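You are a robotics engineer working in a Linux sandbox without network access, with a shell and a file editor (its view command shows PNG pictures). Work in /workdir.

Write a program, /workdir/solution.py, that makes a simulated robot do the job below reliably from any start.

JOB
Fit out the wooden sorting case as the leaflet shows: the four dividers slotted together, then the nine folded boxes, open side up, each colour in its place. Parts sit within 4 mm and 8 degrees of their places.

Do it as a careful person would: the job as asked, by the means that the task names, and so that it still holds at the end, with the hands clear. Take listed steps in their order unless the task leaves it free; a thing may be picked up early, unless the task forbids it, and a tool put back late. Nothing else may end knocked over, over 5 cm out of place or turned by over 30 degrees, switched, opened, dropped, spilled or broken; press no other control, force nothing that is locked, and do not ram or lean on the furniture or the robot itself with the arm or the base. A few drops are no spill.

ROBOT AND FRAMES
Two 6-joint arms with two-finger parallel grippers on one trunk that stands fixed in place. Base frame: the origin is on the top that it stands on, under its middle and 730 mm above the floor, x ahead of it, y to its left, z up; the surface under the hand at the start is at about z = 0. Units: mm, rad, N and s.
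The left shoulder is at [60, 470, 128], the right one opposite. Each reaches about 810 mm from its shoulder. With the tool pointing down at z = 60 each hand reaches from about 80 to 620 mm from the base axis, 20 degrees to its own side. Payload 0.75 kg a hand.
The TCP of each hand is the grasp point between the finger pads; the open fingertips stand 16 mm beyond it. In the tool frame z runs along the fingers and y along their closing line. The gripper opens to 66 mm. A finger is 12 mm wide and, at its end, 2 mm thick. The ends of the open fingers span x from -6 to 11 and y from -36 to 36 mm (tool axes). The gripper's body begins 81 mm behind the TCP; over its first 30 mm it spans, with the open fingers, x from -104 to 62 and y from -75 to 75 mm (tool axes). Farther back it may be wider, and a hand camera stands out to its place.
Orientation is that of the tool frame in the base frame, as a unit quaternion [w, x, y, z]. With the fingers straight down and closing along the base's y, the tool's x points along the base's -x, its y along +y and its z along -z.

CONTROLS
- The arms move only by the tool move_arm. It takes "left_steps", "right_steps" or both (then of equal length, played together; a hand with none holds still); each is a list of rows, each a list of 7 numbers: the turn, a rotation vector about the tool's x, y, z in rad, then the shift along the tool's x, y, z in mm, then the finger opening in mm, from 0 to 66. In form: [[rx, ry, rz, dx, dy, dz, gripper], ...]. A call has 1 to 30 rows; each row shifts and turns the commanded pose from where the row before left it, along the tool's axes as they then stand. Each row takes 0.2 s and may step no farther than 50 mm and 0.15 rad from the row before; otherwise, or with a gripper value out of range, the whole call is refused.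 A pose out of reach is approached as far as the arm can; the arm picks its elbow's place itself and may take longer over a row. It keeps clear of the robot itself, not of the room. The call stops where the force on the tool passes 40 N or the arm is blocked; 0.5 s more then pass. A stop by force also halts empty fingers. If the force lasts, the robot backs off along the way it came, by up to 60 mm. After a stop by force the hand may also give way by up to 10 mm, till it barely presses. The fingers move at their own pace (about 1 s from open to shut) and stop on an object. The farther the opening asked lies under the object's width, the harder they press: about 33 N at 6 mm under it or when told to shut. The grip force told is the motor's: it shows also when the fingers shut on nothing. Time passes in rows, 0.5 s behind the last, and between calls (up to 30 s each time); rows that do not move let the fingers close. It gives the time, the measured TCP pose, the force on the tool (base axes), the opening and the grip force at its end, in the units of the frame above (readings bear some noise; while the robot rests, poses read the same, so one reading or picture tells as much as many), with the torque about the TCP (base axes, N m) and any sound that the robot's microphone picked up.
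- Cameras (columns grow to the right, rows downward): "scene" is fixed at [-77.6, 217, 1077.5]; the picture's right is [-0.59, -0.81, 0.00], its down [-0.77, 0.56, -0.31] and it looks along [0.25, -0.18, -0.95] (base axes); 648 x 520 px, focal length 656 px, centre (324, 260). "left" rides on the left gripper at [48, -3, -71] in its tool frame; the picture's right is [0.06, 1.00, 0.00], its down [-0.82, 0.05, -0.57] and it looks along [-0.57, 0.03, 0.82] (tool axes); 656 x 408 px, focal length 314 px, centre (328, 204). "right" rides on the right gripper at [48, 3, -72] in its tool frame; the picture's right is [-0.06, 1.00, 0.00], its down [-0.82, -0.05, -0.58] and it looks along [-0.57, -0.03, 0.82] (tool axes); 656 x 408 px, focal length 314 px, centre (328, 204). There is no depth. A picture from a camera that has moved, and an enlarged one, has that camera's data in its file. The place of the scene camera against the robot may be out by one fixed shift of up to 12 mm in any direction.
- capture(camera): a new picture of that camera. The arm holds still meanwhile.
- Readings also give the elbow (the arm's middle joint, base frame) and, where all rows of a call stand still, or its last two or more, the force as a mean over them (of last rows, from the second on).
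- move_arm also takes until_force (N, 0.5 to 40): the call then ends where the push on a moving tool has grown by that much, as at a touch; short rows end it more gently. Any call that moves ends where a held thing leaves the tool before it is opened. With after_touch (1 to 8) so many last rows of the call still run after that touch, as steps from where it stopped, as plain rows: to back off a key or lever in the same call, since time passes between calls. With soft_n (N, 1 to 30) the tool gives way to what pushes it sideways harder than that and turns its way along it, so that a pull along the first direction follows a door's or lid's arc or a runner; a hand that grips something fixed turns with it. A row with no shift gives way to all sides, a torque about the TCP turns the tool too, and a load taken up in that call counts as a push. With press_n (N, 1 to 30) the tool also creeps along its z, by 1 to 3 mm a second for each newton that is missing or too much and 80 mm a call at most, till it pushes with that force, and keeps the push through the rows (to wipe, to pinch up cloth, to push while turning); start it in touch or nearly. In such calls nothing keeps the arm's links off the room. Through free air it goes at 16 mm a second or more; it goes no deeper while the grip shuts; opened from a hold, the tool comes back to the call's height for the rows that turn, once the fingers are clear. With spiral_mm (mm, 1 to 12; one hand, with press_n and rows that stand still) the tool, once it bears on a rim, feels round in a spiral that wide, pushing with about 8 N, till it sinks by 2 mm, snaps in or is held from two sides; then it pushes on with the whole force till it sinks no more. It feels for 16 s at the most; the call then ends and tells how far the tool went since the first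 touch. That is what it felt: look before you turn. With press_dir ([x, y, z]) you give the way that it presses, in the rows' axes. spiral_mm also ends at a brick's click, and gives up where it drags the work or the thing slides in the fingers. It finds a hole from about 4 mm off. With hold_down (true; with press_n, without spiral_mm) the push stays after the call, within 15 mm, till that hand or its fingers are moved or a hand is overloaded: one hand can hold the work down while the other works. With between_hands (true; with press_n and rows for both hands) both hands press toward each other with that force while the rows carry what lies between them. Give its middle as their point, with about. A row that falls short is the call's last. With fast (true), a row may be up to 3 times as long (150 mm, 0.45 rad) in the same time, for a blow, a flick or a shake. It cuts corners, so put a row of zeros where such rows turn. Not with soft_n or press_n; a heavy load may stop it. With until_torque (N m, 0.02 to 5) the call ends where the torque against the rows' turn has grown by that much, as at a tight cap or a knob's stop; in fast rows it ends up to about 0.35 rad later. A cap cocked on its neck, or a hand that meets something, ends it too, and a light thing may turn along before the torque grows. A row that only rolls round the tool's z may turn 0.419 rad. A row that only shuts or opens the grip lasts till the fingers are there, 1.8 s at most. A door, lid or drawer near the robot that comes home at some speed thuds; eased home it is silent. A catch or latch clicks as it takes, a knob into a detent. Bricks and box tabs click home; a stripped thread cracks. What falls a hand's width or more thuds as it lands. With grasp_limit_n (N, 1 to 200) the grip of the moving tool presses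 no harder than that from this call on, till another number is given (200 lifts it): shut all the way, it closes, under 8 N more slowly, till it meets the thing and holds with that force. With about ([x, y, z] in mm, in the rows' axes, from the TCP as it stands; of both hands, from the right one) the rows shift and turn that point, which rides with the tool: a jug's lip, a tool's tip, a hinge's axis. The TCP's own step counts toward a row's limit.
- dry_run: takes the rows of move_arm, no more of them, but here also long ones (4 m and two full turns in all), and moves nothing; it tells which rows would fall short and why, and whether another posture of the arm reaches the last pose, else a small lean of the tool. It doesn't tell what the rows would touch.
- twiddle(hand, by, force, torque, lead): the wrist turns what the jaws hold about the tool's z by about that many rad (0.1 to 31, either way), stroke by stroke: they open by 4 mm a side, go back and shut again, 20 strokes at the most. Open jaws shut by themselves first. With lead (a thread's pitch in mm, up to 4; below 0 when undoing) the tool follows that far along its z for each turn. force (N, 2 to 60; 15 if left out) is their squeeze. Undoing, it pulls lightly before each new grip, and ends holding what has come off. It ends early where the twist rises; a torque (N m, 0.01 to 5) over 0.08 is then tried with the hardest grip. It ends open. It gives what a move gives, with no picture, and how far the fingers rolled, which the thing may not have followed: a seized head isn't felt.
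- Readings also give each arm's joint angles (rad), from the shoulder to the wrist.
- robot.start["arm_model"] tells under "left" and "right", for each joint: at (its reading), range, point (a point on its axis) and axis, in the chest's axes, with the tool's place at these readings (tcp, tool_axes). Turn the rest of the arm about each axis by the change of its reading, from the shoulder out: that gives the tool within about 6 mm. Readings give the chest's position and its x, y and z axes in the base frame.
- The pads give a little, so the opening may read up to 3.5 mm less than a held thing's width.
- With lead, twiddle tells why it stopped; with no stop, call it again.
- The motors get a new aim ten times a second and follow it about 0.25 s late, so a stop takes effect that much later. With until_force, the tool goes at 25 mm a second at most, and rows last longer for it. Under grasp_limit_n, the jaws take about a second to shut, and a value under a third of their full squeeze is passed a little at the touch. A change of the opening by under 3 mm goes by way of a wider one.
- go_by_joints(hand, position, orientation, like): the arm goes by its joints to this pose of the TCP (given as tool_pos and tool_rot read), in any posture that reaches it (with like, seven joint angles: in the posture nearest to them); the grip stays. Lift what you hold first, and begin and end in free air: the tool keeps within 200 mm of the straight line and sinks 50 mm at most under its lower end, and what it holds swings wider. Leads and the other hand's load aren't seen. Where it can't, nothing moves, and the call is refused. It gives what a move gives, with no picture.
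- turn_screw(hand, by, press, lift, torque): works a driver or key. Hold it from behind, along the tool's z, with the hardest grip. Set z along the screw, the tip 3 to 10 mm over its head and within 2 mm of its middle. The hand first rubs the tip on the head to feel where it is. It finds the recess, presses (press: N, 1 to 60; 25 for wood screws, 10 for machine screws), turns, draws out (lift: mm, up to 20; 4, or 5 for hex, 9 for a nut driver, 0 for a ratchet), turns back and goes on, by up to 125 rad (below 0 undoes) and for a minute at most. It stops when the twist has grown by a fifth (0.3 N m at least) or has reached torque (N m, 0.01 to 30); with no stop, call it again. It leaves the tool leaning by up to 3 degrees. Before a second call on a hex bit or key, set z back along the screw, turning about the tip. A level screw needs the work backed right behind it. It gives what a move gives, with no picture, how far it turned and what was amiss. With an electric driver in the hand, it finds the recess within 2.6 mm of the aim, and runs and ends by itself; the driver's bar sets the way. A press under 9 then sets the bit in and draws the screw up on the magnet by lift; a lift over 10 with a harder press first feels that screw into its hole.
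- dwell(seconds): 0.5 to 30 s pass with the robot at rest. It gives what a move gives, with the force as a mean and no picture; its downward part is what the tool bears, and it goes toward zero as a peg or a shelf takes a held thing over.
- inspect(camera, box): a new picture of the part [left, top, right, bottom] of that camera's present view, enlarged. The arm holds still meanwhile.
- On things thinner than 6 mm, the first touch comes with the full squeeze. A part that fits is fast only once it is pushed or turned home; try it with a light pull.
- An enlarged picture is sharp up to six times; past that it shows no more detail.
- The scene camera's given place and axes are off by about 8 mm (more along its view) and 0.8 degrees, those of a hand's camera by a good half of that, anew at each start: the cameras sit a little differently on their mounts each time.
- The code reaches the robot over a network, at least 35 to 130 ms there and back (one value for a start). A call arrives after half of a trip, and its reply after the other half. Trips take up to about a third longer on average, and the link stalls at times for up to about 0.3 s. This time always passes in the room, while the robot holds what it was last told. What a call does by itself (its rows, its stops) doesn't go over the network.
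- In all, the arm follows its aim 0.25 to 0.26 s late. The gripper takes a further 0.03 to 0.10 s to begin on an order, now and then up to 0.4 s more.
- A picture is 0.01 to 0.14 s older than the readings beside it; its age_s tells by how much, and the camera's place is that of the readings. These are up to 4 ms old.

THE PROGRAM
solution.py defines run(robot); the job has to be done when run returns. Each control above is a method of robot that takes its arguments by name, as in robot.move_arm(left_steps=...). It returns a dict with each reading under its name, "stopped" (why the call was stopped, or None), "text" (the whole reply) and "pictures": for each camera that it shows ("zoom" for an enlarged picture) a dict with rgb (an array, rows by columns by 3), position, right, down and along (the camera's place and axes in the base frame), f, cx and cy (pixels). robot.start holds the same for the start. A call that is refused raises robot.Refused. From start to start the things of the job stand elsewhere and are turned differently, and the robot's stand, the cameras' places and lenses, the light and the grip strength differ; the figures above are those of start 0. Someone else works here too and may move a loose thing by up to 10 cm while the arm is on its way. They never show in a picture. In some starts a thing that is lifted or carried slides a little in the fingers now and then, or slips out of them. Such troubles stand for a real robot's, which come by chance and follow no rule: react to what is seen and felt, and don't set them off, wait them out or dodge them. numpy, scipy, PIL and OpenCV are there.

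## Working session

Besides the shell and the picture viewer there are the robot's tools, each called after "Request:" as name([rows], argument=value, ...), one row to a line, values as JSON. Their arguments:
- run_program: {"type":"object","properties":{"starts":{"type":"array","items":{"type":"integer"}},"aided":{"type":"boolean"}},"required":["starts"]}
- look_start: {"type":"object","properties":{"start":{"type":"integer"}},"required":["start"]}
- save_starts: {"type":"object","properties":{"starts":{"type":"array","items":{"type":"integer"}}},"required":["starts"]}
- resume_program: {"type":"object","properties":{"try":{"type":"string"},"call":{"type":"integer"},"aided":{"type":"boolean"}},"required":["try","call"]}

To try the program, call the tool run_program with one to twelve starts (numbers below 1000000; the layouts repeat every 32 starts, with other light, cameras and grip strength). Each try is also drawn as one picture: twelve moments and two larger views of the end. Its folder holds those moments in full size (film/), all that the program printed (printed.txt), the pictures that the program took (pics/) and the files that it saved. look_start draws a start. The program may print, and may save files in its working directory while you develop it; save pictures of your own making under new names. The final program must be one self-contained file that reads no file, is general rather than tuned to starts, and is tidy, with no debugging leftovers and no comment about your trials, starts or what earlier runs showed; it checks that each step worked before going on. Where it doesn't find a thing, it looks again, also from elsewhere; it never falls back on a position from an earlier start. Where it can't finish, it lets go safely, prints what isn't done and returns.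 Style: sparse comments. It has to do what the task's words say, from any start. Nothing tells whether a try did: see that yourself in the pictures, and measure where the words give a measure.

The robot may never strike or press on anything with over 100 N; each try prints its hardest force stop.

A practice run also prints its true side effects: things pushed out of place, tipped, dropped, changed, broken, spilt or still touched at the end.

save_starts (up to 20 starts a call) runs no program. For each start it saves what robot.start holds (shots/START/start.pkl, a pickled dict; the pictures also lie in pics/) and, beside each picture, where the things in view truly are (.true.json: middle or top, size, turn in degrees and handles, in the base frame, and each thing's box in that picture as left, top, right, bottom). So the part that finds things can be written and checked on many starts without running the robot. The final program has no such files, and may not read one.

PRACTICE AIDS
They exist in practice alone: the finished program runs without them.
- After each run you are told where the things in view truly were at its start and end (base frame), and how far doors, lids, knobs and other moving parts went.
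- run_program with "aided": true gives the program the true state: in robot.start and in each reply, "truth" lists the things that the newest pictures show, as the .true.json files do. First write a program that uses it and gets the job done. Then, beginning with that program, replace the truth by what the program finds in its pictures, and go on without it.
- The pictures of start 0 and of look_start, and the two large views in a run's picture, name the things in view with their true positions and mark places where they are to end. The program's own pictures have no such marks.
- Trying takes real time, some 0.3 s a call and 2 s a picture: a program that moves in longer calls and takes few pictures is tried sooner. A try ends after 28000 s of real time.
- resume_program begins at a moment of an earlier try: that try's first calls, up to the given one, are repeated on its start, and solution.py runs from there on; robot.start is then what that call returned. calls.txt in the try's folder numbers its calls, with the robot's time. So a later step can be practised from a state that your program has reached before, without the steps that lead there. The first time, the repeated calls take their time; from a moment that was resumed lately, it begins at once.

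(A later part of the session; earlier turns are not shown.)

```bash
    def case_stays(self, view, arm):
        """Measures the case in a view, else has an arm look for it; tells whether it is about where it was."""
        case, before = self.world.case, self.world.case.pose
        if not self.eyes.track(case, [view]):
            self.eyes.locate(case, arm)
            return False
        change = case.pose.minus(before)
        return norm(change[:3]) < 12 and norm(change[3:]) < 5 * DEG

    def drop_in(self, arm, place):
        """Lowers a box into its cell, guided by the hand's own camera."""
        world, pilot, eyes, hands, box = self.world, self.pilot, self.eyes, self.hands, arm.held
        hands.carry(arm, (world.case.pose @ place).raised(55))
        view = eyes.look(arm)
        hands.check_hold(arm, view)
        if not self.case_stays(view, world.other(arm)):
            return
        tool = world.case.pose @ place @ arm.hold.inv()
        pilot.settle(arm, tool.raised(BOX_HIGH + 5), 0.9, 6)
        hands.check_grip(arm)
        pilot.slide(arm, tool.raised(2.5))
        if arm.pose.p[2] > tool.p[2] + 9:
            raise Trouble(f"the {box.name} does not go into its cell")
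        hands.release(arm, 5)
        eyes.open_wide(arm)
        view = eyes.look(arm)
        if not (eyes.track(world.case, [view]) and eyes.track(box, [view]) and self.is_home(box)):
            raise Trouble(f"the {box.name} does not sit in its cell")

    def watch_slot(self, watcher, holder, target):
        """Brings the free hand's camera to where it sees both ends of a slot from the side."""
        world, eyes = self.world, self.eyes
        ends = np.vstack([target @ lattice(((x - 12, -8, 8), (x + 12, 8, 25)), 12) for x in (-88, 88)])

        def cost(q):
            return 0.3 * effort(q, watcher.q) + 2 * abs(unit((watcher.true(q) @ watcher.mount).p - target.p) @ target.R[:, 0])

        eyes.open_wide(watcher)
        blockers = holder.limbs() + holder.fingers() + world.fixtures + world.things(world.parts + [world.case])
        self.pilot.travel(watcher, eyes.vantage(watcher, ends, (260, 320), (42, 55), cost, blockers, enough=1), 25)

    def slot_in(self, arm, place):
        """Lines a divider up over its grooves under the other hand's camera, and lets it slide in."""
        world, pilot, hands, strip, watcher = self.world, self.pilot, self.hands, arm.held, self.world.other(arm)
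        hands.carry(arm, (world.case.pose @ place).raised(36))
        self.watch_slot(watcher, arm, world.case.pose @ place)
        for height, tolerance in ((None, 0), (26, 1.5), (19, 0.5), (19, 0.45), (19, 0.45), (19, 0.45)):
            if height:
                pilot.settle(arm, (world.case.pose @ place).raised(height) @ arm.hold.inv(), tolerance, 8, 96)
            hands.check_grip(arm)
            view = self.eyes.look(watcher, np.vstack([world.case.corners(), strip.corners()]))
            if not self.case_stays(view, watcher):
                return hands.withdraw(arm)
            if not hands.check_hold(arm, view):
                raise Trouble(f"the {strip.name} does not show in the {arm.side} hand")
            ends = strip_ends(strip, world.case.pose @ place)
            if height == 19 and np.abs(ends[:, :2]).max() < 0.6 and np.abs(ends[:, 2] - height).max() < 2.5:
                break
        arm.held = None
        arm.set_grip(CAGE)
        self.coax(arm, strip, place)

    def measure_drop(self, watcher, strip, place):
        """Finds how far each end of a loosened divider has gone down."""
        world, case = self.world, self.world.case
        view = self.eyes.look(watcher, case.corners())
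        self.eyes.track(case, [view])
        length = STRIP_LENGTH[strip.shape.colour]
        poses = [case.pose @ place @ Pose((0, 0, (a + b) / 2), rot_y((a - b) / length))
                 for a, b in itertools.product((0, 8, STRIP_HIGH), repeat=2)]
        best = max((Match(strip.at(pose), [view], sigmas(2, (2, 1, 1)), sigmas(0.01, 0.001), [case, *world.seats])
                    for pose in poses), key=lambda match: match.merit)
        if not believable(best):
            raise Trouble(f"the {strip.name} does not show over its grooves")
        strip.pose = best.pose
        return strip_ends(strip, case.pose @ place)

    def coax(self, arm, strip, place):
        """Rocks a divider between the loose fingers till it is down; if it stays up, takes it again."""
        world, pilot, hands, watcher = self.world, self.pilot, self.hands, self.world.other(arm)
        for sway in (1.5, -1.5, 2.5, -2.5, None):
            ends = self.measure_drop(watcher, strip, place)
            if self.is_home(strip):
                return hands.release(arm, 5)
            target = world.case.pose @ place
            tool = (target @ arm.hold.inv()).raised(max(ends[:, 2].mean(), 2))
            pilot.slide(arm, tool.shifted(target.R[:, 1] * (sway or 0)), 1.5)
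        hands.shut(arm, strip, STRIP_THICK)
        hands.withdraw(arm)

    # ------------------------------------------------------------ the whole of it

    def recover(self, part):
        """Frees the hands after a step went wrong."""
        world, hands = self.world, self.hands
        for arm in world.arms:
            if arm.held and not hands.grips(arm):
                part.pose, arm.held = Pose(part.pose.p * (1, 1, 0) + UP * 22, part.pose.R), None
        for arm in world.arms:
            if arm.busy and not arm.held:
                hands.release(arm, 8)
            elif arm.held and arm.pose.p[2] < 75:
                hands.withdraw(arm)
        if not any(arm.held for arm in world.arms):
            world.strays.add(part)

    def fit(self, part):
        """Works on a part till it sits in its place; tells whether it does."""
        world, failures = self.world, 0
        for _ in range(30):
            holder = next((arm for arm in world.arms if arm.held), None)
            try:
                if holder:
                    (self.set_aside if failures % 3 == 2 else self.deliver)(holder)
                elif not part.pose or part in world.strays:
                    self.eyes.locate(part)
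                    self.is_home(part)
                else:
                    self.hands.pick(part, self.route)
            except Trouble as trouble:
                print(f"Trying again: {trouble}.")
                failures += 1
                self.recover(part)
            if part in world.seats or failures > 11:
                break
        return part in world.seats

    def inspect(self):
        """Looks the case over from above, and unseats what is not in its place."""
        world, eyes = self.world, self.eyes
        view = eyes.locate(world.case) or eyes.locate(world.case)
        for part in list(world.seats) if view else []:
            if not (eyes.shows(part, view) if part.kind == "divider" else eyes.track(part, [view]) and self.is_home(part)):
                world.seat(part, None)
                world.strays.add(part)

    def work(self):
        world = self.world
        if not any(self.eyes.get_bearings() for _ in range(3)):
            raise Trouble("the case cannot be measured")
        world.case.pose = min(world.case.pose, world.case.pose @ QUARTER @ QUARTER, key=lambda pose: pose.R[1, 0])
        for _ in range(3):
            for part in world.parts:
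                if part not in world.seats and not self.fit(part):
                    raise Trouble(f"the {part.name} could not be put in")
            self.inspect()
            if len(world.seats) == len(world.parts):
                return

    def finish(self):
        """Lets go of whatever is held and takes the hands out of the way."""
        for arm in self.world.arms:
            with contextlib.suppress(Trouble):
                if arm.held:
                    self.set_aside(arm)
            with contextlib.suppress(Trouble):
                if arm.held:
                    self.pilot.slide(arm, arm.pose.raised(MAT_TOP + 2 - arm.held.corners()[:, 2].min()))
            if arm.busy:
                self.hands.release(arm, 10)
        for arm in self.world.arms:
            with contextlib.suppress(Trouble):
                self.pilot.park(arm)


def run(robot):
    job = Job(robot)
    try:
        job.work()
    except Trouble as trouble:
        print(f"Giving up: {trouble}.")
    job.finish()
    missing = [part.name for part in job.world.parts if part not in job.world.seats]
    print("Not in place: " + ", ".join(missing) + "." if missing else "All parts are in place.")
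E
sed -i 's/^import collections$/import collections\nimport contextlib/' src/10_geom.py
cat > dbg/log.py <<'E'


import pickle, time, traceback, builtins
np.set_printoptions(precision=1, suppress=True, linewidth=200)
DBG = {}


def state(w):
    P = lambda p: p and (p.p, p.R)
    T = [w.case, w.mat, w.leaflet] + w.parts
    return dict(poses=[P(t.pose) for t in T], seats={T.index(k): P(v) for k, v in w.seats.items()}, bumps=[b.pose.p for b in w.bumps],
                arms=[dict(base=P(a.base), offsets=a.offsets, mount=P(a.mount), doubt=a.doubt, gains=a.gains, q=a.q, width=a.width,
                           held=a.held and T.index(a.held), hold=P(a.hold), busy=a.busy, span=getattr(a, "span", 0)) for a in w.arms])


class Logged:
    def __init__(self, robot):
        self._r = robot; self.Refused = robot.Refused; self.start = robot.start; self.log = [("start", {}, self.slim(robot.start))]
        self.time = 0; self.states = {}; self.pics = 0; self.world = None

    def slim(self, r):
        d = {k: v for k, v in r.items() if k not in ("pictures", "text")}
        d["pictures"] = {k: {a: b for a, b in v.items() if a != "rgb"} for k, v in r.get("pictures", {}).items()}
        return d

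    def __getattr__(self, name):
        def call(**kw):
            if self.world and name in ("capture", "inspect"):
                self.states[self.pics] = state(self.world); self.pics += 1
            try:
                r = getattr(self._r, name)(**kw)
            except self.Refused as e:
                self.log.append((name, kw, str(e))); note("REFUSED", e); raise
            self.log.append((name, kw, self.slim(r))); self.time = r.get("time", self.time)
            if r.get("stopped"): note("STOPPED", r["stopped"][:150])
            return r
        return call

    def save(self):
        self.states["end"] = state(self.world)
        pickle.dump(self.log, open("log.pkl", "wb")); pickle.dump(self.states, open("states.pkl", "wb"))
        open("trace.txt", "w").write("\n".join(DBG["lines"]))


def note(*a):
    r = DBG["robot"]
    DBG["lines"].append("%6.1f c%d p%d cpu%d " % (r.time, len(r.log) - 1, r.pics - 1, time.process_time()) + " ".join(str(x).replace("\n", "") for x in a))


def brief(x):
    if isinstance(x, Thing): return x.name
    if isinstance(x, Arm): return x.side
    if isinstance(x, Pose): return "(%.1f %.1f %.1f y%.1f t%.0f)" % (*x.p, x.yaw / DEG, np.arccos(np.clip(x.R[2, 2], -1, 1)) / DEG)
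    if isinstance(x, Plan): return "plan %.1f %s g%.1f open%d %s" % (x.cost, x.arm.side, x.grasp.cost, x.grasp.opening, brief(x.target))
    if isinstance(x, (bool, np.bool_, int, float, np.ndarray)): return str(x)
    return "-" if x is None else "."


def traced(cls, name, before=False, extra=None):
    f = getattr(cls, name)
    def g(self, *a, **k):
        if before: note(">", name, *map(brief, a))
        try:
            r = f(self, *a, **k)
        except Trouble as e:
            note("!", name, e); DBG["robot"].states["t%d" % len(DBG["robot"].log)] = state(DBG["robot"].world); raise
        if not before: note(name, *map(brief, a), "->", brief(r), extra(self, *a) if extra else "")
        return r
    setattr(cls, name, g)


for c, n in ((Hands, "pick"), (Hands, "hand_over"), (Hands, "set_down"), (Job, "slot_in"), (Job, "drop_in"), (Job, "recover"), (Eyes, "locate"), (Job, "inspect"), (Job, "fit")):
    traced(c, n, True)
traced(Eyes, "get_bearings", extra=lambda s: [t.name for t in s.world.parts if not t.pose])
traced(Eyes, "track", extra=lambda s, t, v: brief(t.pose))
traced(Eyes, "find", extra=lambda s, t, v: brief(t.pose))
traced(Job, "route"); traced(Job, "measure_drop")
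traced(Job, "is_home", extra=lambda s, t: brief(s.world.case.pose.inv() @ t.pose))
traced(Hands, "shut", extra=lambda s, a, *r: "w%.1f %s" % (a.width, brief(a.hold)))
traced(Hands, "check_hold", extra=lambda s, a, v: "%s in case %s" % (brief(a.hold), brief(s.world.case.pose.inv() @ a.held.pose)))
traced(Pilot, "settle", extra=lambda s, a, p, *r: a.pose @ FINGERTIP - p @ FINGERTIP)
traced(Pilot, "slide", extra=lambda s, a, p, *r: a.pose @ FINGERTIP - p @ FINGERTIP)
_run, _init = run, World.__init__


def init(self, robot):
    _init(self, robot); robot.world = self


World.__init__ = init


def run(robot):
    robot = Logged(robot); DBG.update(robot=robot, lines=[])
    try:
        _run(robot)
    except Exception:
        print(traceback.format_exc()[-900:])
    print("time", robot.time, "cpu", int(time.process_time()))
    robot.save()
E
cat >> data.py <<'E'
def restore(d,key,job=None):
    """a Job with the world as it was just before picture `key` (or at 'end' / 't<call>')"""
    S=pickle.load(open(d+'/states.pkl','rb'))[key];log=pickle.load(open(d+'/log.pkl','rb'))
    j=Job(Stub(log[0][2]));w=j.world;T=[w.case,w.mat,w.leaflet]+w.parts;P=lambda p:p and Pose(*p)
    for t,p in zip(T,S['poses']):t.pose=P(p)
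    for k,v in S['seats'].items():w.seat(T[k],P(v))
    w.bumps=[block(((-10,-10,0),(10,10,6)),Pose(p)) for p in S['bumps']]
    for a,s in zip(w.arms,S['arms']):
        a.base,a.mount,a.hold=P(s['base']),P(s['mount']),P(s['hold']);a.held=s['held'] and T[s['held']]
        for k in('offsets','doubt','gains','q','width','busy','span'):setattr(a,k,s[k])
    return j
def at_pic(d,i,P=None):
    j=restore(d,i);w=j.world;p=(P or load(d)[1])[i];rgb(p['pic']);arm=w.arms[p['side']=='right'];o=w.other(arm)
    v=View(arm,p['pic'],o.limbs()+o.fingers());v.raw=p['pic']['rgb'];return j,v
E
python build.py dbg/log.py && python -c "import solution" && cat > ex/plan0.py <<'E'
import sys,time; sys.path.insert(0,'.')
from data import *
def truth_world(s):
    th={}
    for c in ('scene','left','right'):
        for t in json.load(open(f'shots/{s}/pics/000_{c}.true.json'))['things']: th[(t['name'],tuple(t['centre']))]=t
    j=Job(Stub(pickle.load(open(f'shots/{s}/start.pkl','rb'))));w=j.world
    for t in th.values():
        n=t['name'];c=t['centre'];y=t['yaw']*DEG
        if 'wooden' in n: w.case.pose=level(c[0],c[1],9,y)
        elif 'board' in n:
            w.mat.pose=level(c[0],c[1],0,0); w.leaflet.pose=level(c[0]+65,c[1],9,0)@Pose((0,0,4),rot_y(-LEAFLET_SLOPE))
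        elif 'leaflet' not in n:
            p=next(p for p in w.parts if p.name.split()[0]==n.split()[0] and (p.kind=='box')==('cell' in n) and not p.pose)
            p.pose=level(*c,y)@Pose(R=rot_x(np.pi/2 if t['tilt']>60 else 0))
    w.case.pose=min(w.case.pose,w.case.pose@QUARTER@QUARTER,key=lambda p:p.R[1,0])
    return j
if __name__=='__main__':
  for s in map(int,sys.argv[1:]):
    j=truth_world(s);w=j.world;o=[];t0=time.time()
    for p in w.parts:
        if not p.pose: o.append('?');continue
        txt=''
        for k in range(3):
            try: pl=j.route(p)
            except Trouble as e: txt+='NONE';break
            txt+='%s%.1f'%(pl.arm.side[0],pl.cost)
            if not pl.target: txt+='H';break
            p.pose=pl.target
            if j.is_home(p):break
            txt+='(%d,%d)'%tuple(p.pose.p[:2])
        if p not in w.seats: w.seat(p,j.places(p)[0])
        o.append(txt)
    print(s,'%ds'%(time.time()-t0),' '.join(o),flush=True)
E
timeout 550 python ex/plan0.py 0 5 23 29 3
```

```text
0 3s l0.2 l3.1 l0.5 l0.3 l1.6 l4.3 r3.1 r3.5(140,0)l1.5 r4.5 r2.7 r3.5(140,0)l1.5 r2.8 r1.6
5 1s l0.4 l1.4 l0.2 l0.6 r2.4 r2.8 r3.7 r1.5 r1.5 l2.9 r1.5 r1.5 r2.8
23 5s l4.6 l0.2 l0.5 l0.3 l4.4 r4.8(100,140)l1.5 l1.6 r3.6(200,40)l1.5 r3.5(200,40)l1.5 l1.7 l1.6 r3.5(260,0)l1.5 l1.5
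29 5s l3.2 l0.2 l0.6 l0.4 r3.6(200,0)l1.5 r3.5(200,0)l1.5 l2.1 l1.5 l4.6 l1.8 l2.8 l4.9 r3.5(180,0)l1.5
3 2s l0.3 l1.7 l0.2 l0.0H r1.5 r2.3 r2.9 r1.5 r1.5 r1.6 r1.5 r2.8 r1.5
```

```bash
cd /workdir && timeout 550 python ex/plan0.py $(seq 0 31) | cut -c1-200
```

```text
0 3s l0.2 l3.1 l0.5 l0.3 l1.6 l4.3 r3.1 r3.5(140,0)l1.5 r4.5 r2.7 r3.5(140,0)l1.5 r2.8 r1.6
1 3s l0.2 l0.6 l0.4 l0.7 r5.8 r3.3 r1.5 r4.6 r3.1 r1.5 r3.9 r1.6 r1.8
2 6s l3.2 l0.2 l0.7 l0.4 r3.6(100,0)l1.5 r4.3(100,0)l1.5 r4.5 r3.6(180,0)l1.5 r3.6(180,0)l1.5 r3.2 r3.9(180,0)l1.5 r5.0 r2.6
3 2s l0.3 l1.7 l0.2 l0.0H r1.5 r2.3 r2.9 r1.5 r1.5 r1.6 r1.5 r2.8 r1.5
4 4s l0.2 l0.3 l0.7 l4.1 l3.2 r3.5(100,0)l1.5 r4.0 r3.5(100,0)l1.5 r4.8 l1.5 r3.7(100,0)l1.5 r4.5 r2.1
5 1s l0.4 l1.4 l0.2 l0.6 r2.4 r2.8 r3.7 r1.5 r1.5 l2.9 r1.5 r1.5 r2.8
6 3s l0.6 l0.2 l0.4 l0.2 r3.5(140,0)l1.5 r4.4 r2.1 r3.6(140,0)l1.5 r3.2 r1.5 r4.6 r2.9 r1.6
7 3s l1.5 l0.0H r0.3 l0.4 r4.4(180,0)l2.4 r3.5 r1.5 r4.7 r2.1 r1.5 r2.7 r1.8 r1.5
8 2s l0.4 l1.6 l0.2 l1.9 r3.6(100,0)l1.5 r2.9 r1.6 r4.6 r2.8 r1.5 r2.8 r1.5 r1.5
9 2s l0.5 l1.9 l0.3 l1.7 r3.2 r4.6 l2.4 r1.5 r2.2 r3.0 r1.5 r1.5 r4.7
10 4s l0.4 l0.3 l0.2 l0.3 l4.4 r3.9(100,0)l1.5 r3.5(100,0)l1.5 l1.5 l3.8 r3.9(200,0)l1.8 r2.2 r3.1 r4.9
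11 2s l0.9 l0.5 l0.2 l0.2 r4.1 r4.3 r4.6 r1.6 r1.8 r2.5 r1.6 r2.0 r1.9
12 3s l0.3 l0.2 l0.4 l2.5 l4.5 r3.5(120,60)l1.5 r4.1 r3.6(120,60)l1.5 r4.7 l1.5 r3.6(120,0)l1.5 r4.3 r1.6
13 4s l0.2 l0.2 l0.4 l0.5 r4.5(120,0)l1.5 r3.5(120,0)l1.5 r4.3 r3.5(120,0)l1.5 r4.7 l1.5 r3.5(120,0)l1.5 r4.3 r1.7
14 4s l0.5 l0.5 l0.4 l0.3 r3.5(100,0)l1.5 r3.8(100,0)l1.5 l3.6 r4.2(100,0)l1.5 r4.7 r3.5 r3.5(100,0)l1.5 l3.3 r1.9
15 5s l0.4 l0.8 l0.7 l1.0 r3.5(100,0)l1.5 r3.5(100,0)l1.5 l2.8 r3.5(100,0)l1.5 l1.5 r2.9 r3.6(180,0)l1.5 r4.6 r2.3
16 3s l0.2 l0.2 l0.1H l0.4 l2.8 r3.6(180,0)l1.5 r4.2 r3.6(100,0)l1.5 r4.8 r2.8 l3.2 r4.2 r2.5
17 4s l0.2 l0.2 l0.3 l0.4 l4.8 r3.6(100,0)l1.5 l1.5 r3.5(100,0)l1.5 r3.6(100,0)l1.5 r2.8 r3.5(100,0)l1.5 r4.6 r2.8
18 2s l0.6 l1.7 l0.5 l2.6 r4.5 r2.8 r1.5 r4.0 r1.7 r1.5 r2.7 r1.5 r1.5
19 2s l0.3 l5.4 l0.7 l0.3 l1.5 r3.0 l2.8 r4.6 r2.9 r1.5 r4.5 r1.9 r1.5
20 3s l0.5 l0.2 l0.2 l0.3 l1.5 l2.0 r4.1 r3.5(100,0)l1.5 r4.7 r2.8 r3.5(180,0)l1.5 r4.1 r1.6
21 5s l0.3 l0.6 l0.8 l0.2 r4.4 r3.0 r2.1 r3.6(200,0)l1.5 r3.8(120,0)l1.5 r4.6 l4.3 r3.5(120,0)l1.5 l4.6
22 2s l0.6 l1.7 l0.3 l2.3 r4.5 r2.9 r1.6 r3.4 r2.2 r1.6 r3.2 r1.5 r1.5
23 6s l4.6 l0.2 l0.5 l0.3 l4.4 r4.8(100,140)l1.5 l1.6 r3.6(200,40)l1.5 r3.5(200,40)l1.5 l1.7 l1.6 r3.5(260,0)l1.5 l1.5
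24 2s l0.5 l0.2 l0.5 l0.7 r4.4 r2.6 r1.5 r3.1 r1.6 r1.5 r2.8 r1.6 r1.5
25 5s l5.2 l0.3 l0.4 l0.2 l2.9 r3.9(100,0)l1.7 l1.5 r3.6(240,0)l1.5 r3.5(240,0)l1.5 l4.0 l4.4 r4.6 l1.5
26 3s l0.3 l0.2 l0.5 l0.4 r4.6(120,-80)l2.6 r4.6 r2.8 r3.6(120,0)l1.5 r4.0 r1.6 l4.0 r2.7 r1.5
27 3s l0.7 l0.2 l0.2 l0.4 r3.5(100,0)l1.5 r3.5(100,0)l1.5 l2.8 r3.9(120,-60)l1.5 r4.8 r2.8 l1.5 r4.0 r1.6
28 3s l0.5 l0.9 l0.4 l0.4 l3.4 r3.8(100,0)l1.5 l2.5 r3.9(100,0)l1.5 r4.9 r2.8 l1.5 l1.5 r2.2
29 5s l3.2 l0.2 l0.6 l0.4 r3.6(200,0)l1.5 r3.5(200,0)l1.5 l2.1 l1.5 l4.6 l1.8 l2.8 l4.9 r3.5(180,0)l1.5
30 3s l0.6 l0.2 l0.3 l0.4 r3.5(160,0)l1.5 r4.4 r2.8 r3.9(160,0)l1.5 r3.4 l1.6 r4.6 r2.9 r1.6
31 2s l0.5 l1.3 l3.2 l1.9 r3.7 r1.6 r1.5 r2.7 r1.9 r1.5 r1.9 r1.8 r1.5
```

Request:
run_program(starts=[0,5,3])

```text
start 0: the program ran to its end; ended at 706 s after 422 calls; force stops 0; side effects: none; picture: runs/015_start0/film.png
truly, at the start (base frame, mm): wooden sorting case middle [279.0, 82.0, 20.0], turned -90.0 degrees; dark divider middle [87.0, 161.0, 8.0], turned -96.0 degrees; dark divider middle [411.0, 220.0, 17.0], turned 92.0 degrees; white divider middle [239.0, 315.0, 17.0], turned -90.0 degrees; white divider middle [299.0, 343.0, 17.0], turned 63.0 degrees; red card cell middle [107.0, -33.0, 23.0], turned -49.0 degrees; orange card cell middle [205.0, -119.0, 23.0], turned -95.0 degrees; yellow card cell middle [245.0, -374.0, 14.0], turned -10.0 degrees; green card cell middle [220.0, -243.0, 23.0], turned -109.0 degrees; teal card cell middle [98.0, -226.0, 21.0], turned 136.0 degrees; blue card cell middle [49.0, -317.0, 14.0], turned -82.0 degrees; purple card cell middle [319.0, -154.0, 23.0], turned -80.0 degrees; pink card cell middle [113.0, -113.0, 23.0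], turned -93.0 degrees; white card cell middle [367.0, -363.0, 14.0], turned 142.0 degrees; sorting case leaflet middle [538.0, 70.0, 142.0], turned -90.0 degrees; sorting case board middle [372.0, 70.0, 8.0], turned -90.0 degrees
truly, at the end (base frame, mm): wooden sorting case middle [279.0, 82.0, 20.0], turned -90.0 degrees; dark divider middle [249.0, 82.0, 23.0], turned 90.0 degrees; dark divider middle [310.0, 82.0, 23.0], turned 90.0 degrees; white divider middle [280.0, 51.0, 23.0], turned -180.0 degrees; white divider middle [279.0, 113.0, 23.0], turned 0.0 degrees; red card cell middle [340.0, 145.0, 29.0], turned -90.0 degrees; orange card cell middle [217.0, -82.0, 23.0], turned -90.0 degrees; yellow card cell middle [245.0, -374.0, 14.0], turned -10.0 degrees; green card cell middle [220.0, -243.0, 23.0], turned -109.0 degrees; teal card cell middle [98.0, -226.0, 21.0], turned 136.0 degrees; blue card cell middle [49.0, -317.0, 14.0], turned -82.0 degrees; purple card cell middle [319.0, -154.0, 23.0], turned -80.0 degrees; pink card cell middle [113.0, -113.0, 23.0], turned -93.0 degrees; white card cell middle [367.0, -363.0, 14.0], turned 142.0 degrees
Trying again: the dark divider does not show over its grooves.
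Trying again: the right camera finds no place to look from.
Trying again: the right camera finds no place to look from.
Giving up: the orange box could not be put in.
Not in place: orange box, yellow box, green box, teal box, blue box, purple box, pink box, white box.
time 706.2 cpu 45

start 5: the program ran to its end; ended at 648 s after 383 calls; force stops 0; side effects: none; picture: runs/015_start5/film.png
truly, at the start (base frame, mm): wooden sorting case middle [270.0, -12.0, 20.0], turned -4.0 degrees; dark divider middle [192.0, 272.0, 17.0], turned -146.0 degrees; dark divider middle [352.0, 240.0, 17.0], turned 71.0 degrees; white divider middle [289.0, 215.0, 17.0], turned -90.0 degrees; white divider middle [461.0, 299.0, 17.0], turned -105.0 degrees; red card cell middle [310.0, -358.0, 23.0], turned -109.0 degrees; orange card cell middle [413.0, -272.0, 23.0], turned -59.0 degrees; yellow card cell middle [209.0, -284.0, 23.0], turned -6.0 degrees; green card cell middle [504.0, -449.0, 14.0], turned 16.0 degrees; teal card cell middle [130.0, -232.0, 19.0], turned 161.0 degrees; blue card cell middle [437.0, 31.0, 23.0], turned -139.0 degrees; purple card cell middle [397.0, -188.0, 23.0], turned -166.0 degrees; pink card cell middle [323.0, -452.0, 14.0], turned -10.0 degrees; white card cell middle [496.0, -298.0, 23.0], turned 114.0 degrees; sorting case board middle [422.0, -30.0, 8.0], turned -90.0 degrees
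truly, at the end (base frame, mm): wooden sorting case middle [270.0, -12.0, 20.0], turned -4.0 degrees; dark divider middle [268.0, -43.0, 23.0], turned 176.0 degrees; dark divider middle [273.0, 19.0, 23.0], turned -4.0 degrees; white divider middle [301.0, -14.0, 23.0], turned -94.0 degrees; white divider middle [239.0, -10.0, 23.0], turned -94.0 degrees; red card cell middle [213.0, 54.0, 29.0], turned 86.0 degrees; orange card cell middle [119.0, -1.0, 14.0], turned -91.0 degrees; yellow card cell middle [209.0, -284.0, 23.0], turned -6.0 degrees; green card cell middle [504.0, -449.0, 14.0], turned 16.0 degrees; teal card cell middle [130.0, -232.0, 19.0], turned 161.0 degrees; blue card cell middle [437.0, 31.0, 23.0], turned -139.0 degrees; purple card cell middle [397.0, -188.0, 23.0], turned -166.0 degrees; pink card cell middle [323.0, -452.0, 14.0], turned -10.0 degrees; white card cell middle [496.0, -298.0, 23.0], turned 114.0 degrees
Trying again: the left camera finds no place to look from.
Trying again: the left camera finds no place to look from.
Trying again: the left camera finds no place to look from.
Giving up: the orange box could not be put in.
Not in place: orange box, yellow box, green box, teal box, blue box, purple box, pink box, white box.
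time 648.0 cpu 46

start 3: the program ran to its end; ended at 993 s after 603 calls; force stops 0; side effects: none; picture: runs/015_start3/film.png
truly, at the start (base frame, mm): wooden sorting case middle [238.0, -27.0, 20.0], turned -5.0 degrees; dark divider middle [279.0, 312.0, 17.0], turned -110.0 degrees; dark divider middle [389.0, 206.0, 17.0], turned -86.0 degrees; white divider middle [441.0, 246.0, 17.0], turned 78.0 degrees; white divider middle [143.0, 271.0, 9.0], turned -70.0 degrees; red card cell middle [436.0, -446.0, 14.0], turned 64.0 degrees; orange card cell middle [146.0, -301.0, 21.0], turned 152.0 degrees; yellow card cell middle [148.0, -216.0, 21.0], turned 66.0 degrees; green card cell middle [399.0, -316.0, 23.0], turned 96.0 degrees; teal card cell middle [315.0, -470.0, 14.0], turned -19.0 degrees; blue card cell middle [323.0, -180.0, 23.0], turned -88.0 degrees; purple card cell middle [246.0, -187.0, 23.0], turned 173.0 degrees; pink card cell middle [400.0, -31.0, 23.0], turned 167.0 degrees; white card cell middle [322.0, -299.0, 23.0], turned -74.0 degrees; sorting case board middle [422.0, -30.0, 8.0], turned -90.0 degrees; sorting case leaflet middle [588.0, -30.0, 142.0], turned -90.0 degrees
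truly, at the end (base frame, mm): wooden sorting case middle [149.0, 20.0, 20.0], turned 15.0 degrees; dark divider middle [141.0, 50.0, 22.0], turned -165.0 degrees; dark divider middle [156.0, -10.0, 23.0], turned 15.0 degrees; white divider middle [178.0, 27.0, 25.0], turned 105.0 degrees; white divider middle [119.0, 12.0, 21.0], turned -76.0 degrees; red card cell middle [75.0, 63.0, 23.0], turned 105.0 degrees; orange card cell middle [317.0, 2.0, 23.0], turned -180.0 degrees; yellow card cell middle [148.0, -216.0, 21.0], turned 66.0 degrees; green card cell middle [399.0, -316.0, 23.0], turned 96.0 degrees; teal card cell middle [315.0, -470.0, 14.0], turned -19.0 degrees; blue card cell middle [323.0, -180.0, 23.0], turned -88.0 degrees; purple card cell middle [246.0, -187.0, 23.0], turned 173.0 degrees; pink card cell middle [400.0, -31.0, 23.0], turned 167.0 degrees; white card cell middle [322.0, -299.0, 23.0], turned -74.0 degrees
Trying again: the dark divider is not in the fingers.
Trying again: the dark divider does not show in the right hand.
Trying again: the right arm was stopped on its way: stopped in row 14 (right hand): the held thing left the tool; the commanded pose is now the measured one.
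Trying again: the dark divider is not in the fingers.
Trying again: the dark divider is not in the fingers.
Trying again: there is no room to put down the dark divider.
Trying again: the left camera finds no place to look from.
Trying again: the left camera finds no place to look from.
Giving up: the orange box could not be put in.
Not in place: orange box, yellow box, green box, teal box, blue box, purple box, pink box, white box.
time 993.3 cpu 52
```

```bash
cd /workdir && sed 's/ cpu[0-9]*//' runs/015_start0/trace.txt | awk 'NR>14' | cut -c1-170 | head -190
```

```text
  76.8 c42 p16 > fit dark divider
  76.8 c42 p16 > pick dark divider .
  76.8 c42 p16 route dark divider -> plan 0.8 left g0.0 open16 (312.0 83.2 23.0 y90.2 t0) 
  76.8 c42 p16 > locate dark divider left
  96.7 c44 p17 track dark divider . -> True (413.5 220.5 15.7 y91.7 t1)
  96.7 c44 p17 route dark divider -> plan 1.5 left g0.0 open16 (312.0 83.2 23.0 y90.2 t0) 
 100.8 c46 p18 track dark divider . -> True (412.6 221.1 16.4 y91.8 t2)
 102.8 c47 p18 settle left (411.7 217.5 57.3 y91.8 t178) 1.3 -> - [ 0.2  0.4 -1.1]
 104.4 c48 p18 slide left (412.3 217.5 33.3 y91.8 t178) -> - [-1.4 -0.4 -0.1]
 105.7 c49 p18 shut left dark divider 4.0 -> - w3.5 (3.8 0.0 17.0 y-0.0 t180)
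 108.1 c50 p18 slide left (409.2 217.7 96.9 y91.8 t179) 10 -> - [0.  1.  0.8]
 108.1 c50 p18 > slot_in left (0.0 30.7 14.0 y180.0 t0)
 113.5 c53 p19 track case . -> True (281.4 82.9 9.1 y-89.8 t0)
 113.5 c53 p19 check_hold left . -> True (3.9 2.1 15.5 y-0.2 t178) in case (0.2 30.5 51.7 y-179.7 t1)
 115.5 c54 p19 settle left (310.4 79.0 64.6 y90.0 t178) 1.5 8 96 -> - [ 0.3  1.2 -2.2]
 115.5 c55 p20 track case . -> True (281.5 82.7 9.2 y-89.8 t0)
 115.5 c55 p20 check_hold left . -> True (4.0 1.8 15.1 y-0.1 t178) in case (-1.6 30.7 38.2 y-179.7 t1)
 128.1 c62 p20 settle left (310.9 78.6 57.2 y90.0 t178) 0.5 8 96 -> - [-0.5  0.1 -0.5]
 128.1 c63 p21 track case . -> True (281.5 82.5 9.1 y-89.8 t0)
 128.1 c63 p21 check_hold left . -> True (3.9 1.8 15.4 y-0.2 t177) in case (-0.1 30.2 32.3 y-179.8 t0)
 135.3 c67 p21 settle left (311.0 78.6 57.5 y89.9 t177) 0.45 8 96 -> - [0.4 0.1 0.3]
 135.3 c68 p22 track case . -> True (281.4 82.6 9.1 y-89.8 t0)
 135.3 c68 p22 check_hold left . -> True (3.9 1.5 15.0 y-0.1 t177) in case (0.0 30.8 33.7 y179.8 t0)
 136.8 c70 p23 track case . -> True (281.4 82.5 9.1 y-89.8 t0)
 136.8 c70 p23 measure_drop right dark divider (0.0 30.7 14.0 y180.0 t0) -> [[-0.  -1.2 -1.1] [-0.   0.1  0.6]] 
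 136.8 c70 p23 is_home dark divider -> True (0.0 30.7 14.0 y180.0 t0)
 140.3 c72 p23 slide left (313.2 78.8 121.3 y90.0 t177) 10 -> - [-1.5 -1.4  0.3]
 140.3 c72 p23 > fit dark divider
 140.3 c72 p23 > pick dark divider .
 140.3 c72 p23 route dark divider -> plan 0.2 left g0.0 open16 (250.8 82.4 23.1 y90.2 t0) 
 140.3 c72 p23 > locate dark divider left
 147.6 c76 p24 track dark divider . -> True (87.4 161.8 6.8 y84.4 t1)
 147.6 c76 p24 route dark divider -> plan 0.2 left g0.0 open16 (250.8 82.4 23.1 y90.2 t0) 
 149.9 c78 p25 track dark divider . -> True (87.7 161.6 6.5 y84.7 t1)
 156.3 c81 p25 settle left (86.9 158.2 47.5 y84.7 t179) 1.3 -> - [-1.1  0.3 -0.1]
 157.9 c82 p25 slide left (87.2 158.2 23.5 y84.7 t179) -> - [-0.3 -1.   0.2]
 159.8 c83 p25 shut left dark divider 4.0 -> - w3.5 (4.5 0.0 17.2 y-0.0 t180)
 162.3 c84 p25 slide left (86.1 158.1 87.3 y84.5 t179) 10 -> - [ 0.3 -0.2 -0.8]
 162.3 c84 p25 > slot_in left (0.0 -30.7 14.0 y180.0 t0)
 170.1 c87 p26 track case . -> True (281.5 83.3 9.3 y-89.7 t0)
 170.1 c87 p26 check_hold left . -> True (2.7 -1.9 16.1 y1.4 t179) in case (2.3 -33.5 48.5 y178.2 t1)
 172.0 c88 p26 settle left (252.6 80.8 65.5 y91.6 t179) 1.5 8 96 -> - [ 0.8  0.3 -1.1]
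 172.0 c89 p27 track case . -> True (281.3 83.1 9.3 y-89.8 t0)
 172.0 c89 p27 check_hold left . -> True (4.7 -3.8 17.8 y1.7 t178) in case (-2.4 -31.6 37.0 y179.5 t1)
 175.7 c91 p27 settle left (254.3 78.9 60.4 y92.0 t178) 0.5 8 96 -> - [0.4 0.1 0.4]
 175.7 c92 p28 track case . -> True (281.3 83.1 9.4 y-89.8 t0)
 175.7 c92 p28 check_hold left . -> True (4.7 -4.0 18.2 y1.8 t178) in case (-0.1 -30.4 33.0 y179.9 t0)
 177.2 c94 p29 track case . -> True (281.5 83.2 9.1 y-89.8 t0)
 177.2 c94 p29 measure_drop right dark divider (0.0 -30.7 14.0 y180.0 t0) -> [[ 0.2 -2.7 11.4] [ 0.2  1.5 14.7]] 
 177.2 c94 p29 is_home dark divider -> False (-0.2 -30.1 27.0 y-178.8 t9)
 179.2 c95 p29 slide left (253.2 79.0 54.5 y92.0 t178) 1.5 -> - [ 0.4 -0.6  2.2]
 179.2 c96 p30 track case . -> True (281.6 83.2 9.1 y-89.8 t0)
 179.2 c96 p30 measure_drop right dark divider (0.0 -30.7 14.0 y180.0 t0) -> [[ 0.6 -0.1  8.6] [ 0.5  1.8 14.4]] 
 179.2 c96 p30 is_home dark divider -> False (-0.5 -31.5 25.5 y-179.4 t9)
 181.1 c97 p30 slide left (256.3 79.0 53.0 y92.0 t178) 1.5 -> - [-1.6 -0.9  1.8]
 181.1 c98 p31 track case . -> True (281.7 83.1 9.2 y-89.8 t0)
 181.1 c98 p31 measure_drop right dark divider (0.0 -30.7 14.0 y180.0 t0) -> [[ 0.6 -0.6  8.1] [ 0.5  1.1 14.6]] 
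 181.1 c98 p31 is_home dark divider -> False (-0.5 -30.9 25.4 y-179.5 t5)
 182.9 c99 p31 slide left (252.4 78.9 52.9 y92.0 t178) 1.5 -> - [ 0.6 -0.4  0.8]
 182.9 c100 p32 track case . -> True (281.6 83.1 9.1 y-89.8 t0)
 182.9 c100 p32 measure_drop right dark divider (0.0 -30.7 14.0 y180.0 t0) -> [[ 0.3 -3.3 12.3] [ 0.2  1.8 14.6]] 
 182.9 c100 p32 is_home dark divider -> False (-0.2 -30.0 27.5 y-178.5 t11)
 184.6 c101 p32 slide left (257.3 79.0 54.9 y92.0 t178) 1.5 -> - [-0.5 -1.7  3.6]
 184.6 c102 p33 track case . -> True (281.6 83.2 9.1 y-89.8 t0)
 184.6 c102 p33 ! measure_drop the dark divider does not show over its grooves
 184.6 c102 p33 ! slot_in the dark divider does not show over its grooves
 184.6 c102 p33 > recover dark divider
 188.0 c104 p33 slide left (255.9 77.1 123.5 y92.1 t178) 10 -> - [ 0.4 -0.6 -0. ]
 188.0 c104 p33 > locate dark divider
 197.7 c108 p34 track dark divider . -> True (251.9 84.1 36.6 y92.0 t8)
 197.7 c108 p34 is_home dark divider -> False (-1.0 -29.7 27.5 y-178.2 t8)
 197.7 c108 p34 > pick dark divider .
 197.7 c108 p34 route dark divider -> plan 0.2 left g0.0 open16 (251.0 83.1 23.1 y90.2 t0) 
 197.7 c108 p34 > locate dark divider left
 198.6 c110 p35 track dark divider . -> True (251.7 83.9 36.8 y92.0 t8)
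 198.6 c110 p35 route dark divider -> plan 0.2 left g0.0 open16 (251.0 83.1 23.1 y90.2 t0) 
 201.2 c112 p36 track dark divider . -> False (251.7 83.9 36.8 y92.0 t8)
 201.2 c112 p36 find dark divider . -> True (247.2 70.0 30.1 y92.0 t85)
 201.2 c112 p36 route dark divider -> plan 0.0 right g0.0 open30 - 
 201.2 c112 p36 > locate dark divider right
 208.2 c115 p37 track dark divider . -> True (247.9 69.1 29.5 y91.9 t91)
 208.2 c115 p37 route dark divider -> plan 0.0 right g0.0 open30 - 
 212.7 c117 p38 track dark divider . -> True (247.5 83.3 31.5 y91.9 t90)
 218.6 c120 p38 settle right (249.4 34.6 69.7 y-88.1 t179) 1.3 -> - [ 1.   0.4 -0.1]
 220.1 c121 p38 slide right (249.2 34.6 45.7 y-88.1 t179) -> - [-0.1  0.2  0.8]
 221.7 c122 p38 shut right dark divider 16.0 -> - w15.4 (-48.4 -0.0 15.1 y-180.0 t90)
 224.1 c123 p38 slide right (249.4 33.2 107.7 y-88.1 t179) 10 -> - [-0.9 -0.4 -4.1]
 224.1 c123 p38 > hand_over right
 230.6 c126 p39 check_hold right . -> True (-48.2 -3.1 8.7 y-179.7 t90) in case (91.2 27.6 164.9 y89.6 t45)
 232.4 c127 p39 settle left (313.3 29.1 210.9 y179.9 t135) 1.5 -> - [-0.5  0.4 -0.3]
 234.4 c128 p39 slide left (313.2 4.4 186.2 y179.9 t135) -> - [ 0.3 -0.1  1.6]
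 236.9 c129 p39 shut left dark divider 4.0 -> - w3.1 (3.7 0.0 18.1 y-180.0 t180)
 240.9 c131 p39 slide right (261.0 -51.7 221.5 y179.7 t135) 10 -> - [-0.9 -1.   0.2]
 243.7 c132 p39 > slot_in left (0.0 -30.7 14.0 y0.0 t0)
 255.0 c136 p40 track case . -> True (281.2 83.4 9.4 y-89.7 t0)
 255.0 c136 p40 check_hold left . -> True (7.8 -0.9 18.1 y-179.8 t179) in case (-2.9 -31.3 49.5 y-0.4 t2)
 257.1 c137 p40 settle left (251.1 75.7 67.7 y90.5 t179) 1.5 8 96 -> - [ 0.8 -0.1 -0.7]
 257.1 c138 p41 track case . -> True (281.1 83.1 9.4 y-89.8 t0)
 257.1 c138 p41 check_hold left . -> True (6.6 -1.0 16.4 y-179.8 t178) in case (1.1 -30.1 41.0 y0.1 t1)
 262.6 c141 p41 settle left (251.1 76.6 59.0 y90.5 t178) 0.5 8 96 -> - [-0.  -0.5 -0.3]
 262.6 c142 p42 track case . -> True (281.5 83.1 9.6 y-89.8 t0)
 262.6 c142 p42 check_hold left . -> True (6.4 -0.5 16.2 y-179.8 t178) in case (0.7 -30.5 32.7 y-0.2 t0)
 268.1 c145 p42 settle left (250.9 76.7 58.9 y90.4 t178) 0.45 8 96 -> - [0.2 0.4 0.9]
 268.1 c146 p43 track case . -> True (281.5 83.1 9.5 y-89.8 t0)
 268.1 c146 p43 check_hold left . -> True (6.3 -0.3 16.4 y-179.8 t178) in case (-0.2 -30.3 33.9 y-0.0 t0)
 269.5 c148 p44 track case . -> True (281.5 83.2 9.5 y-89.8 t0)
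 269.5 c148 p44 measure_drop right dark divider (0.0 -30.7 14.0 y0.0 t0) -> [[-0.   0.5  0.7] [-0.1 -2.7 -2.6]] 
 269.5 c148 p44 is_home dark divider -> True (0.0 -30.7 14.0 y-0.0 t0)
 273.0 c150 p44 slide left (248.6 77.5 122.6 y90.4 t179) 10 -> - [ 0.7  0.8 -1.7]
 273.0 c150 p44 > fit white divider
 273.0 c150 p44 > pick white divider .
 273.0 c150 p44 route white divider -> plan 0.3 left g0.0 open16 (281.4 113.9 23.5 y0.2 t0) 
 273.0 c150 p44 > locate white divider left
 282.5 c154 p45 track white divider . -> True (297.5 342.6 22.7 y63.7 t173)
 282.5 c154 p45 route white divider -> plan 0.0 left g0.0 open16 - 
 287.1 c156 p46 track white divider . -> True (297.7 344.2 17.2 y63.5 t8)
 287.1 c156 p46 route white divider -> plan 0.3 left g0.0 open16 (281.4 113.9 23.5 y0.2 t0) 
 292.3 c158 p47 track white divider . -> True (298.3 344.1 18.8 y63.5 t174)
 292.3 c158 p47 route white divider -> plan 0.0 left g0.0 open16 - 
 297.4 c160 p48 track white divider . -> True (297.2 341.7 19.8 y63.6 t8)
 297.4 c160 p48 route white divider -> plan 0.3 left g0.0 open16 (281.4 113.9 23.5 y0.2 t0) 
 303.6 c162 p49 track white divider . -> True (296.9 341.5 19.4 y63.3 t7)
 305.7 c163 p49 settle left (298.8 335.5 59.9 y63.3 t173) 1.3 -> - [-0.5 -0.3 -1.2]
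 307.8 c164 p49 slide left (296.5 336.7 36.1 y63.3 t173) -> - [-1.  -0.5 -1. ]
 309.2 c165 p49 shut left white divider 4.0 -> - w3.5 (4.4 0.0 16.0 y-0.0 t180)
 311.6 c166 p49 slide left (301.7 333.5 98.7 y63.3 t173) 10 -> - [-0.6  0.8 -0.1]
 311.6 c166 p49 > slot_in left (-30.7 0.0 14.0 y90.0 t0)
 317.2 c169 p50 track case . -> True (281.4 83.3 9.4 y-89.8 t0)
 317.2 c169 p50 check_hold left . -> True (8.8 0.1 16.6 y0.4 t176) in case (-30.5 4.2 49.3 y89.9 t4)
 319.2 c170 p50 settle left (271.5 114.2 65.4 y0.6 t176) 1.5 8 96 -> - [-0.2 -0.1 -0.1]
 319.2 c171 p51 track case . -> True (280.9 82.6 9.1 y-89.7 t0)
 319.2 c171 p51 check_hold left . -> True (7.6 -0.0 17.2 y0.2 t176) in case (-31.4 -0.7 39.6 y90.2 t0)
 324.7 c174 p51 settle left (272.1 113.6 58.7 y0.5 t176) 0.5 8 96 -> - [ 0.4 -0.1  0.7]
 324.7 c175 p52 track case . -> True (280.9 82.8 9.2 y-89.8 t0)
 324.7 c175 p52 check_hold left . -> True (7.9 -0.6 17.0 y0.1 t176) in case (-30.9 0.7 33.8 y90.2 t0)
 328.4 c177 p52 settle left (271.8 113.3 58.7 y0.4 t176) 0.45 8 96 -> - [ 0.  -0.3 -0.8]
 328.4 c178 p53 track case . -> True (280.9 82.8 9.2 y-89.8 t0)
 328.4 c178 p53 check_hold left . -> True (7.7 -0.3 17.2 y0.4 t176) in case (-30.2 -0.2 32.1 y89.7 t0)
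 332.1 c180 p53 settle left (272.0 113.5 58.9 y0.8 t176) 0.45 8 96 -> - [-0.   0.4 -0.3]
 332.1 c181 p54 track case . -> True (280.9 82.8 9.2 y-89.8 t0)
 332.1 c181 p54 check_hold left . -> True (7.9 -0.4 16.9 y0.1 t176) in case (-31.2 0.2 33.1 y90.5 t0)
 346.5 c189 p54 settle left (271.8 113.5 58.5 y0.5 t176) 0.45 8 96 -> - [ 0.1  0.3 -0.5]
 346.5 c190 p55 track case . -> True (281.4 82.9 9.2 y-89.8 t0)
 346.5 c190 p55 check_hold left . -> True (8.2 -0.4 17.0 y0.3 t176) in case (-30.8 -0.0 32.3 y90.1 t0)
 347.9 c192 p56 track case . -> True (281.4 82.8 9.2 y-89.8 t0)
 347.9 c192 p56 measure_drop right white divider (-30.7 0.0 14.0 y90.0 t0) -> [[-0.1  0.8 -0.9] [-0.1  0.9 -0.6]] 
 347.9 c192 p56 is_home white divider -> True (-30.7 -0.0 14.0 y90.0 t0)
 351.3 c194 p56 slide left (271.7 115.6 122.3 y0.9 t176) 10 -> - [-1.3 -0.4 -1. ]
 351.3 c194 p56 > fit white divider
 351.3 c194 p56 > pick white divider .
 351.3 c194 p56 route white divider -> plan 0.4 left g0.0 open16 (281.5 52.2 23.2 y0.2 t0) 
 351.3 c194 p56 > locate white divider left
 354.3 c197 p57 track white divider . -> True (236.3 317.7 13.2 y89.7 t18)
 354.3 c197 p57 route white divider -> plan 0.4 left g0.0 open16 (281.5 52.2 23.2 y0.2 t0) 
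 362.4 c200 p58 track white divider . -> True (233.6 318.4 6.2 y88.2 t20)
 364.7 c201 p58 settle left (247.0 319.8 45.2 y-91.8 t160) 1.3 -> - [-1.1  0.7 -2. ]
 366.8 c202 p58 slide left (239.2 319.8 22.5 y-91.8 t160) -> - [5.3 0.1 6.3]
 368.7 c203 p58 shut left white divider 4.0 -> - w3.5 (4.3 0.0 24.6 y-180.0 t180)
 371.1 c204 p58 slide left (264.4 319.8 89.1 y-91.4 t161) 10 -> - [ 0.1 -0.9 -0.1]
 371.1 c204 p58 > slot_in left (30.7 -0.0 14.0 y90.0 t0)
 380.5 c208 p59 track case . -> True (281.1 83.1 8.8 y-89.8 t0)
 380.5 c208 p59 check_hold left . -> True (3.9 1.5 11.0 y-178.8 t176) in case (29.8 -1.9 67.8 y88.9 t4)
 382.4 c209 p59 settle left (284.4 51.1 60.2 y-178.6 t176) 1.5 8 96 -> - [-0.3 -0.5  2.1]
 382.4 c210 p60 track case . -> True (281.0 83.0 8.9 y-89.8 t0)
 382.4 c210 p60 check_hold left . -> True (4.4 0.6 10.0 y-180.0 t176) in case (31.9 -0.6 43.1 y90.9 t1)
 386.2 c212 p60 settle left (284.7 51.9 52.2 y-179.7 t175) 0.5 8 96 -> - [-0.5  0.1  0.2]
 386.2 c213 p61 track case . -> True (281.2 82.8 9.0 y-89.7 t0)
 386.2 c213 p61 check_hold left . -> True (4.1 0.7 10.2 y179.7 t175) in case (30.3 -0.4 32.9 y90.2 t0)
 388.1 c214 p61 settle left (284.6 51.6 52.6 y-179.9 t175) 0.45 8 96 -> - [-0.1  0.  -1. ]
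 388.1 c215 p62 track case . -> True (281.2 82.8 9.1 y-89.7 t0)
 388.1 c215 p62 check_hold left . -> True (4.1 0.7 9.9 y179.9 t175) in case (30.7 -0.1 32.3 y90.1 t0)
 389.7 c217 p63 track case . -> True (281.2 82.8 9.1 y-89.7 t0)
 389.7 c217 p63 measure_drop right white divider (30.7 -0.0 14.0 y90.0 t0) -> [[ 0.3  0.3 -0.2] [ 0.3  0.9 -1. ]] 
 389.7 c217 p63 is_home white divider -> True (30.7 0.0 14.0 y90.0 t0)
 393.2 c219 p63 slide left (284.3 53.1 115.0 y-179.8 t175) 10 -> - [-0.8  1.6  0.4]
 393.2 c219 p63 > fit red box
 393.2 c219 p63 > pick red box .
 393.2 c219 p63 route red box -> plan 1.6 left g0.0 open66 (342.3 144.4 28.5 y0.3 t0) 
 397.4 c222 p64 track red box . -> True (108.4 -32.1 21.1 y41.5 t2)
 399.4 c223 p64 settle left (110.7 -35.3 66.0 y131.5 t178) 1.3 -> - [ 0.4 -0.7  0.8]
 401.3 c224 p64 slide left (110.8 -35.2 42.0 y131.5 t178) -> - [-0.8 -0.1 -0.6]
 402.9 c225 p64 shut left red box 53.0 -> - w52.1 (2.9 0.0 20.4 y90.0 t180)
 405.3 c226 p64 slide left (109.6 -35.2 104.7 y131.4 t178) 10 -> - [-0.2  0.2 -2. ]
 405.3 c226 p64 > drop_in left (-61.3 61.3 19.5 y90.0 t0)
 407.5 c228 p65 check_hold left . -> True (2.5 0.0 18.6 y89.7 t179) in case (-60.4 61.5 73.1 y90.7 t1)
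 407.5 c228 p65 track case . -> True (281.2 83.9 8.6 y-89.7 t0)
 411.2 c230 p65 settle left (342.5 142.8 78.9 y90.0 t179) 0.9 6 -> - [-0.4  0.4 -1. ]
 413.0 c231 p65 slide left (342.5 142.8 49.4 y90.0 t179) -> - [-1.   0.7  0.5]
 416.3 c233 p65 slide left (342.9 143.5 114.4 y90.1 t179) 10 -> - [-1.1 -0.5 -0.3]
 417.3 c235 p66 track case . -> True (281.1 83.7 8.7 y-89.7 t0)
```

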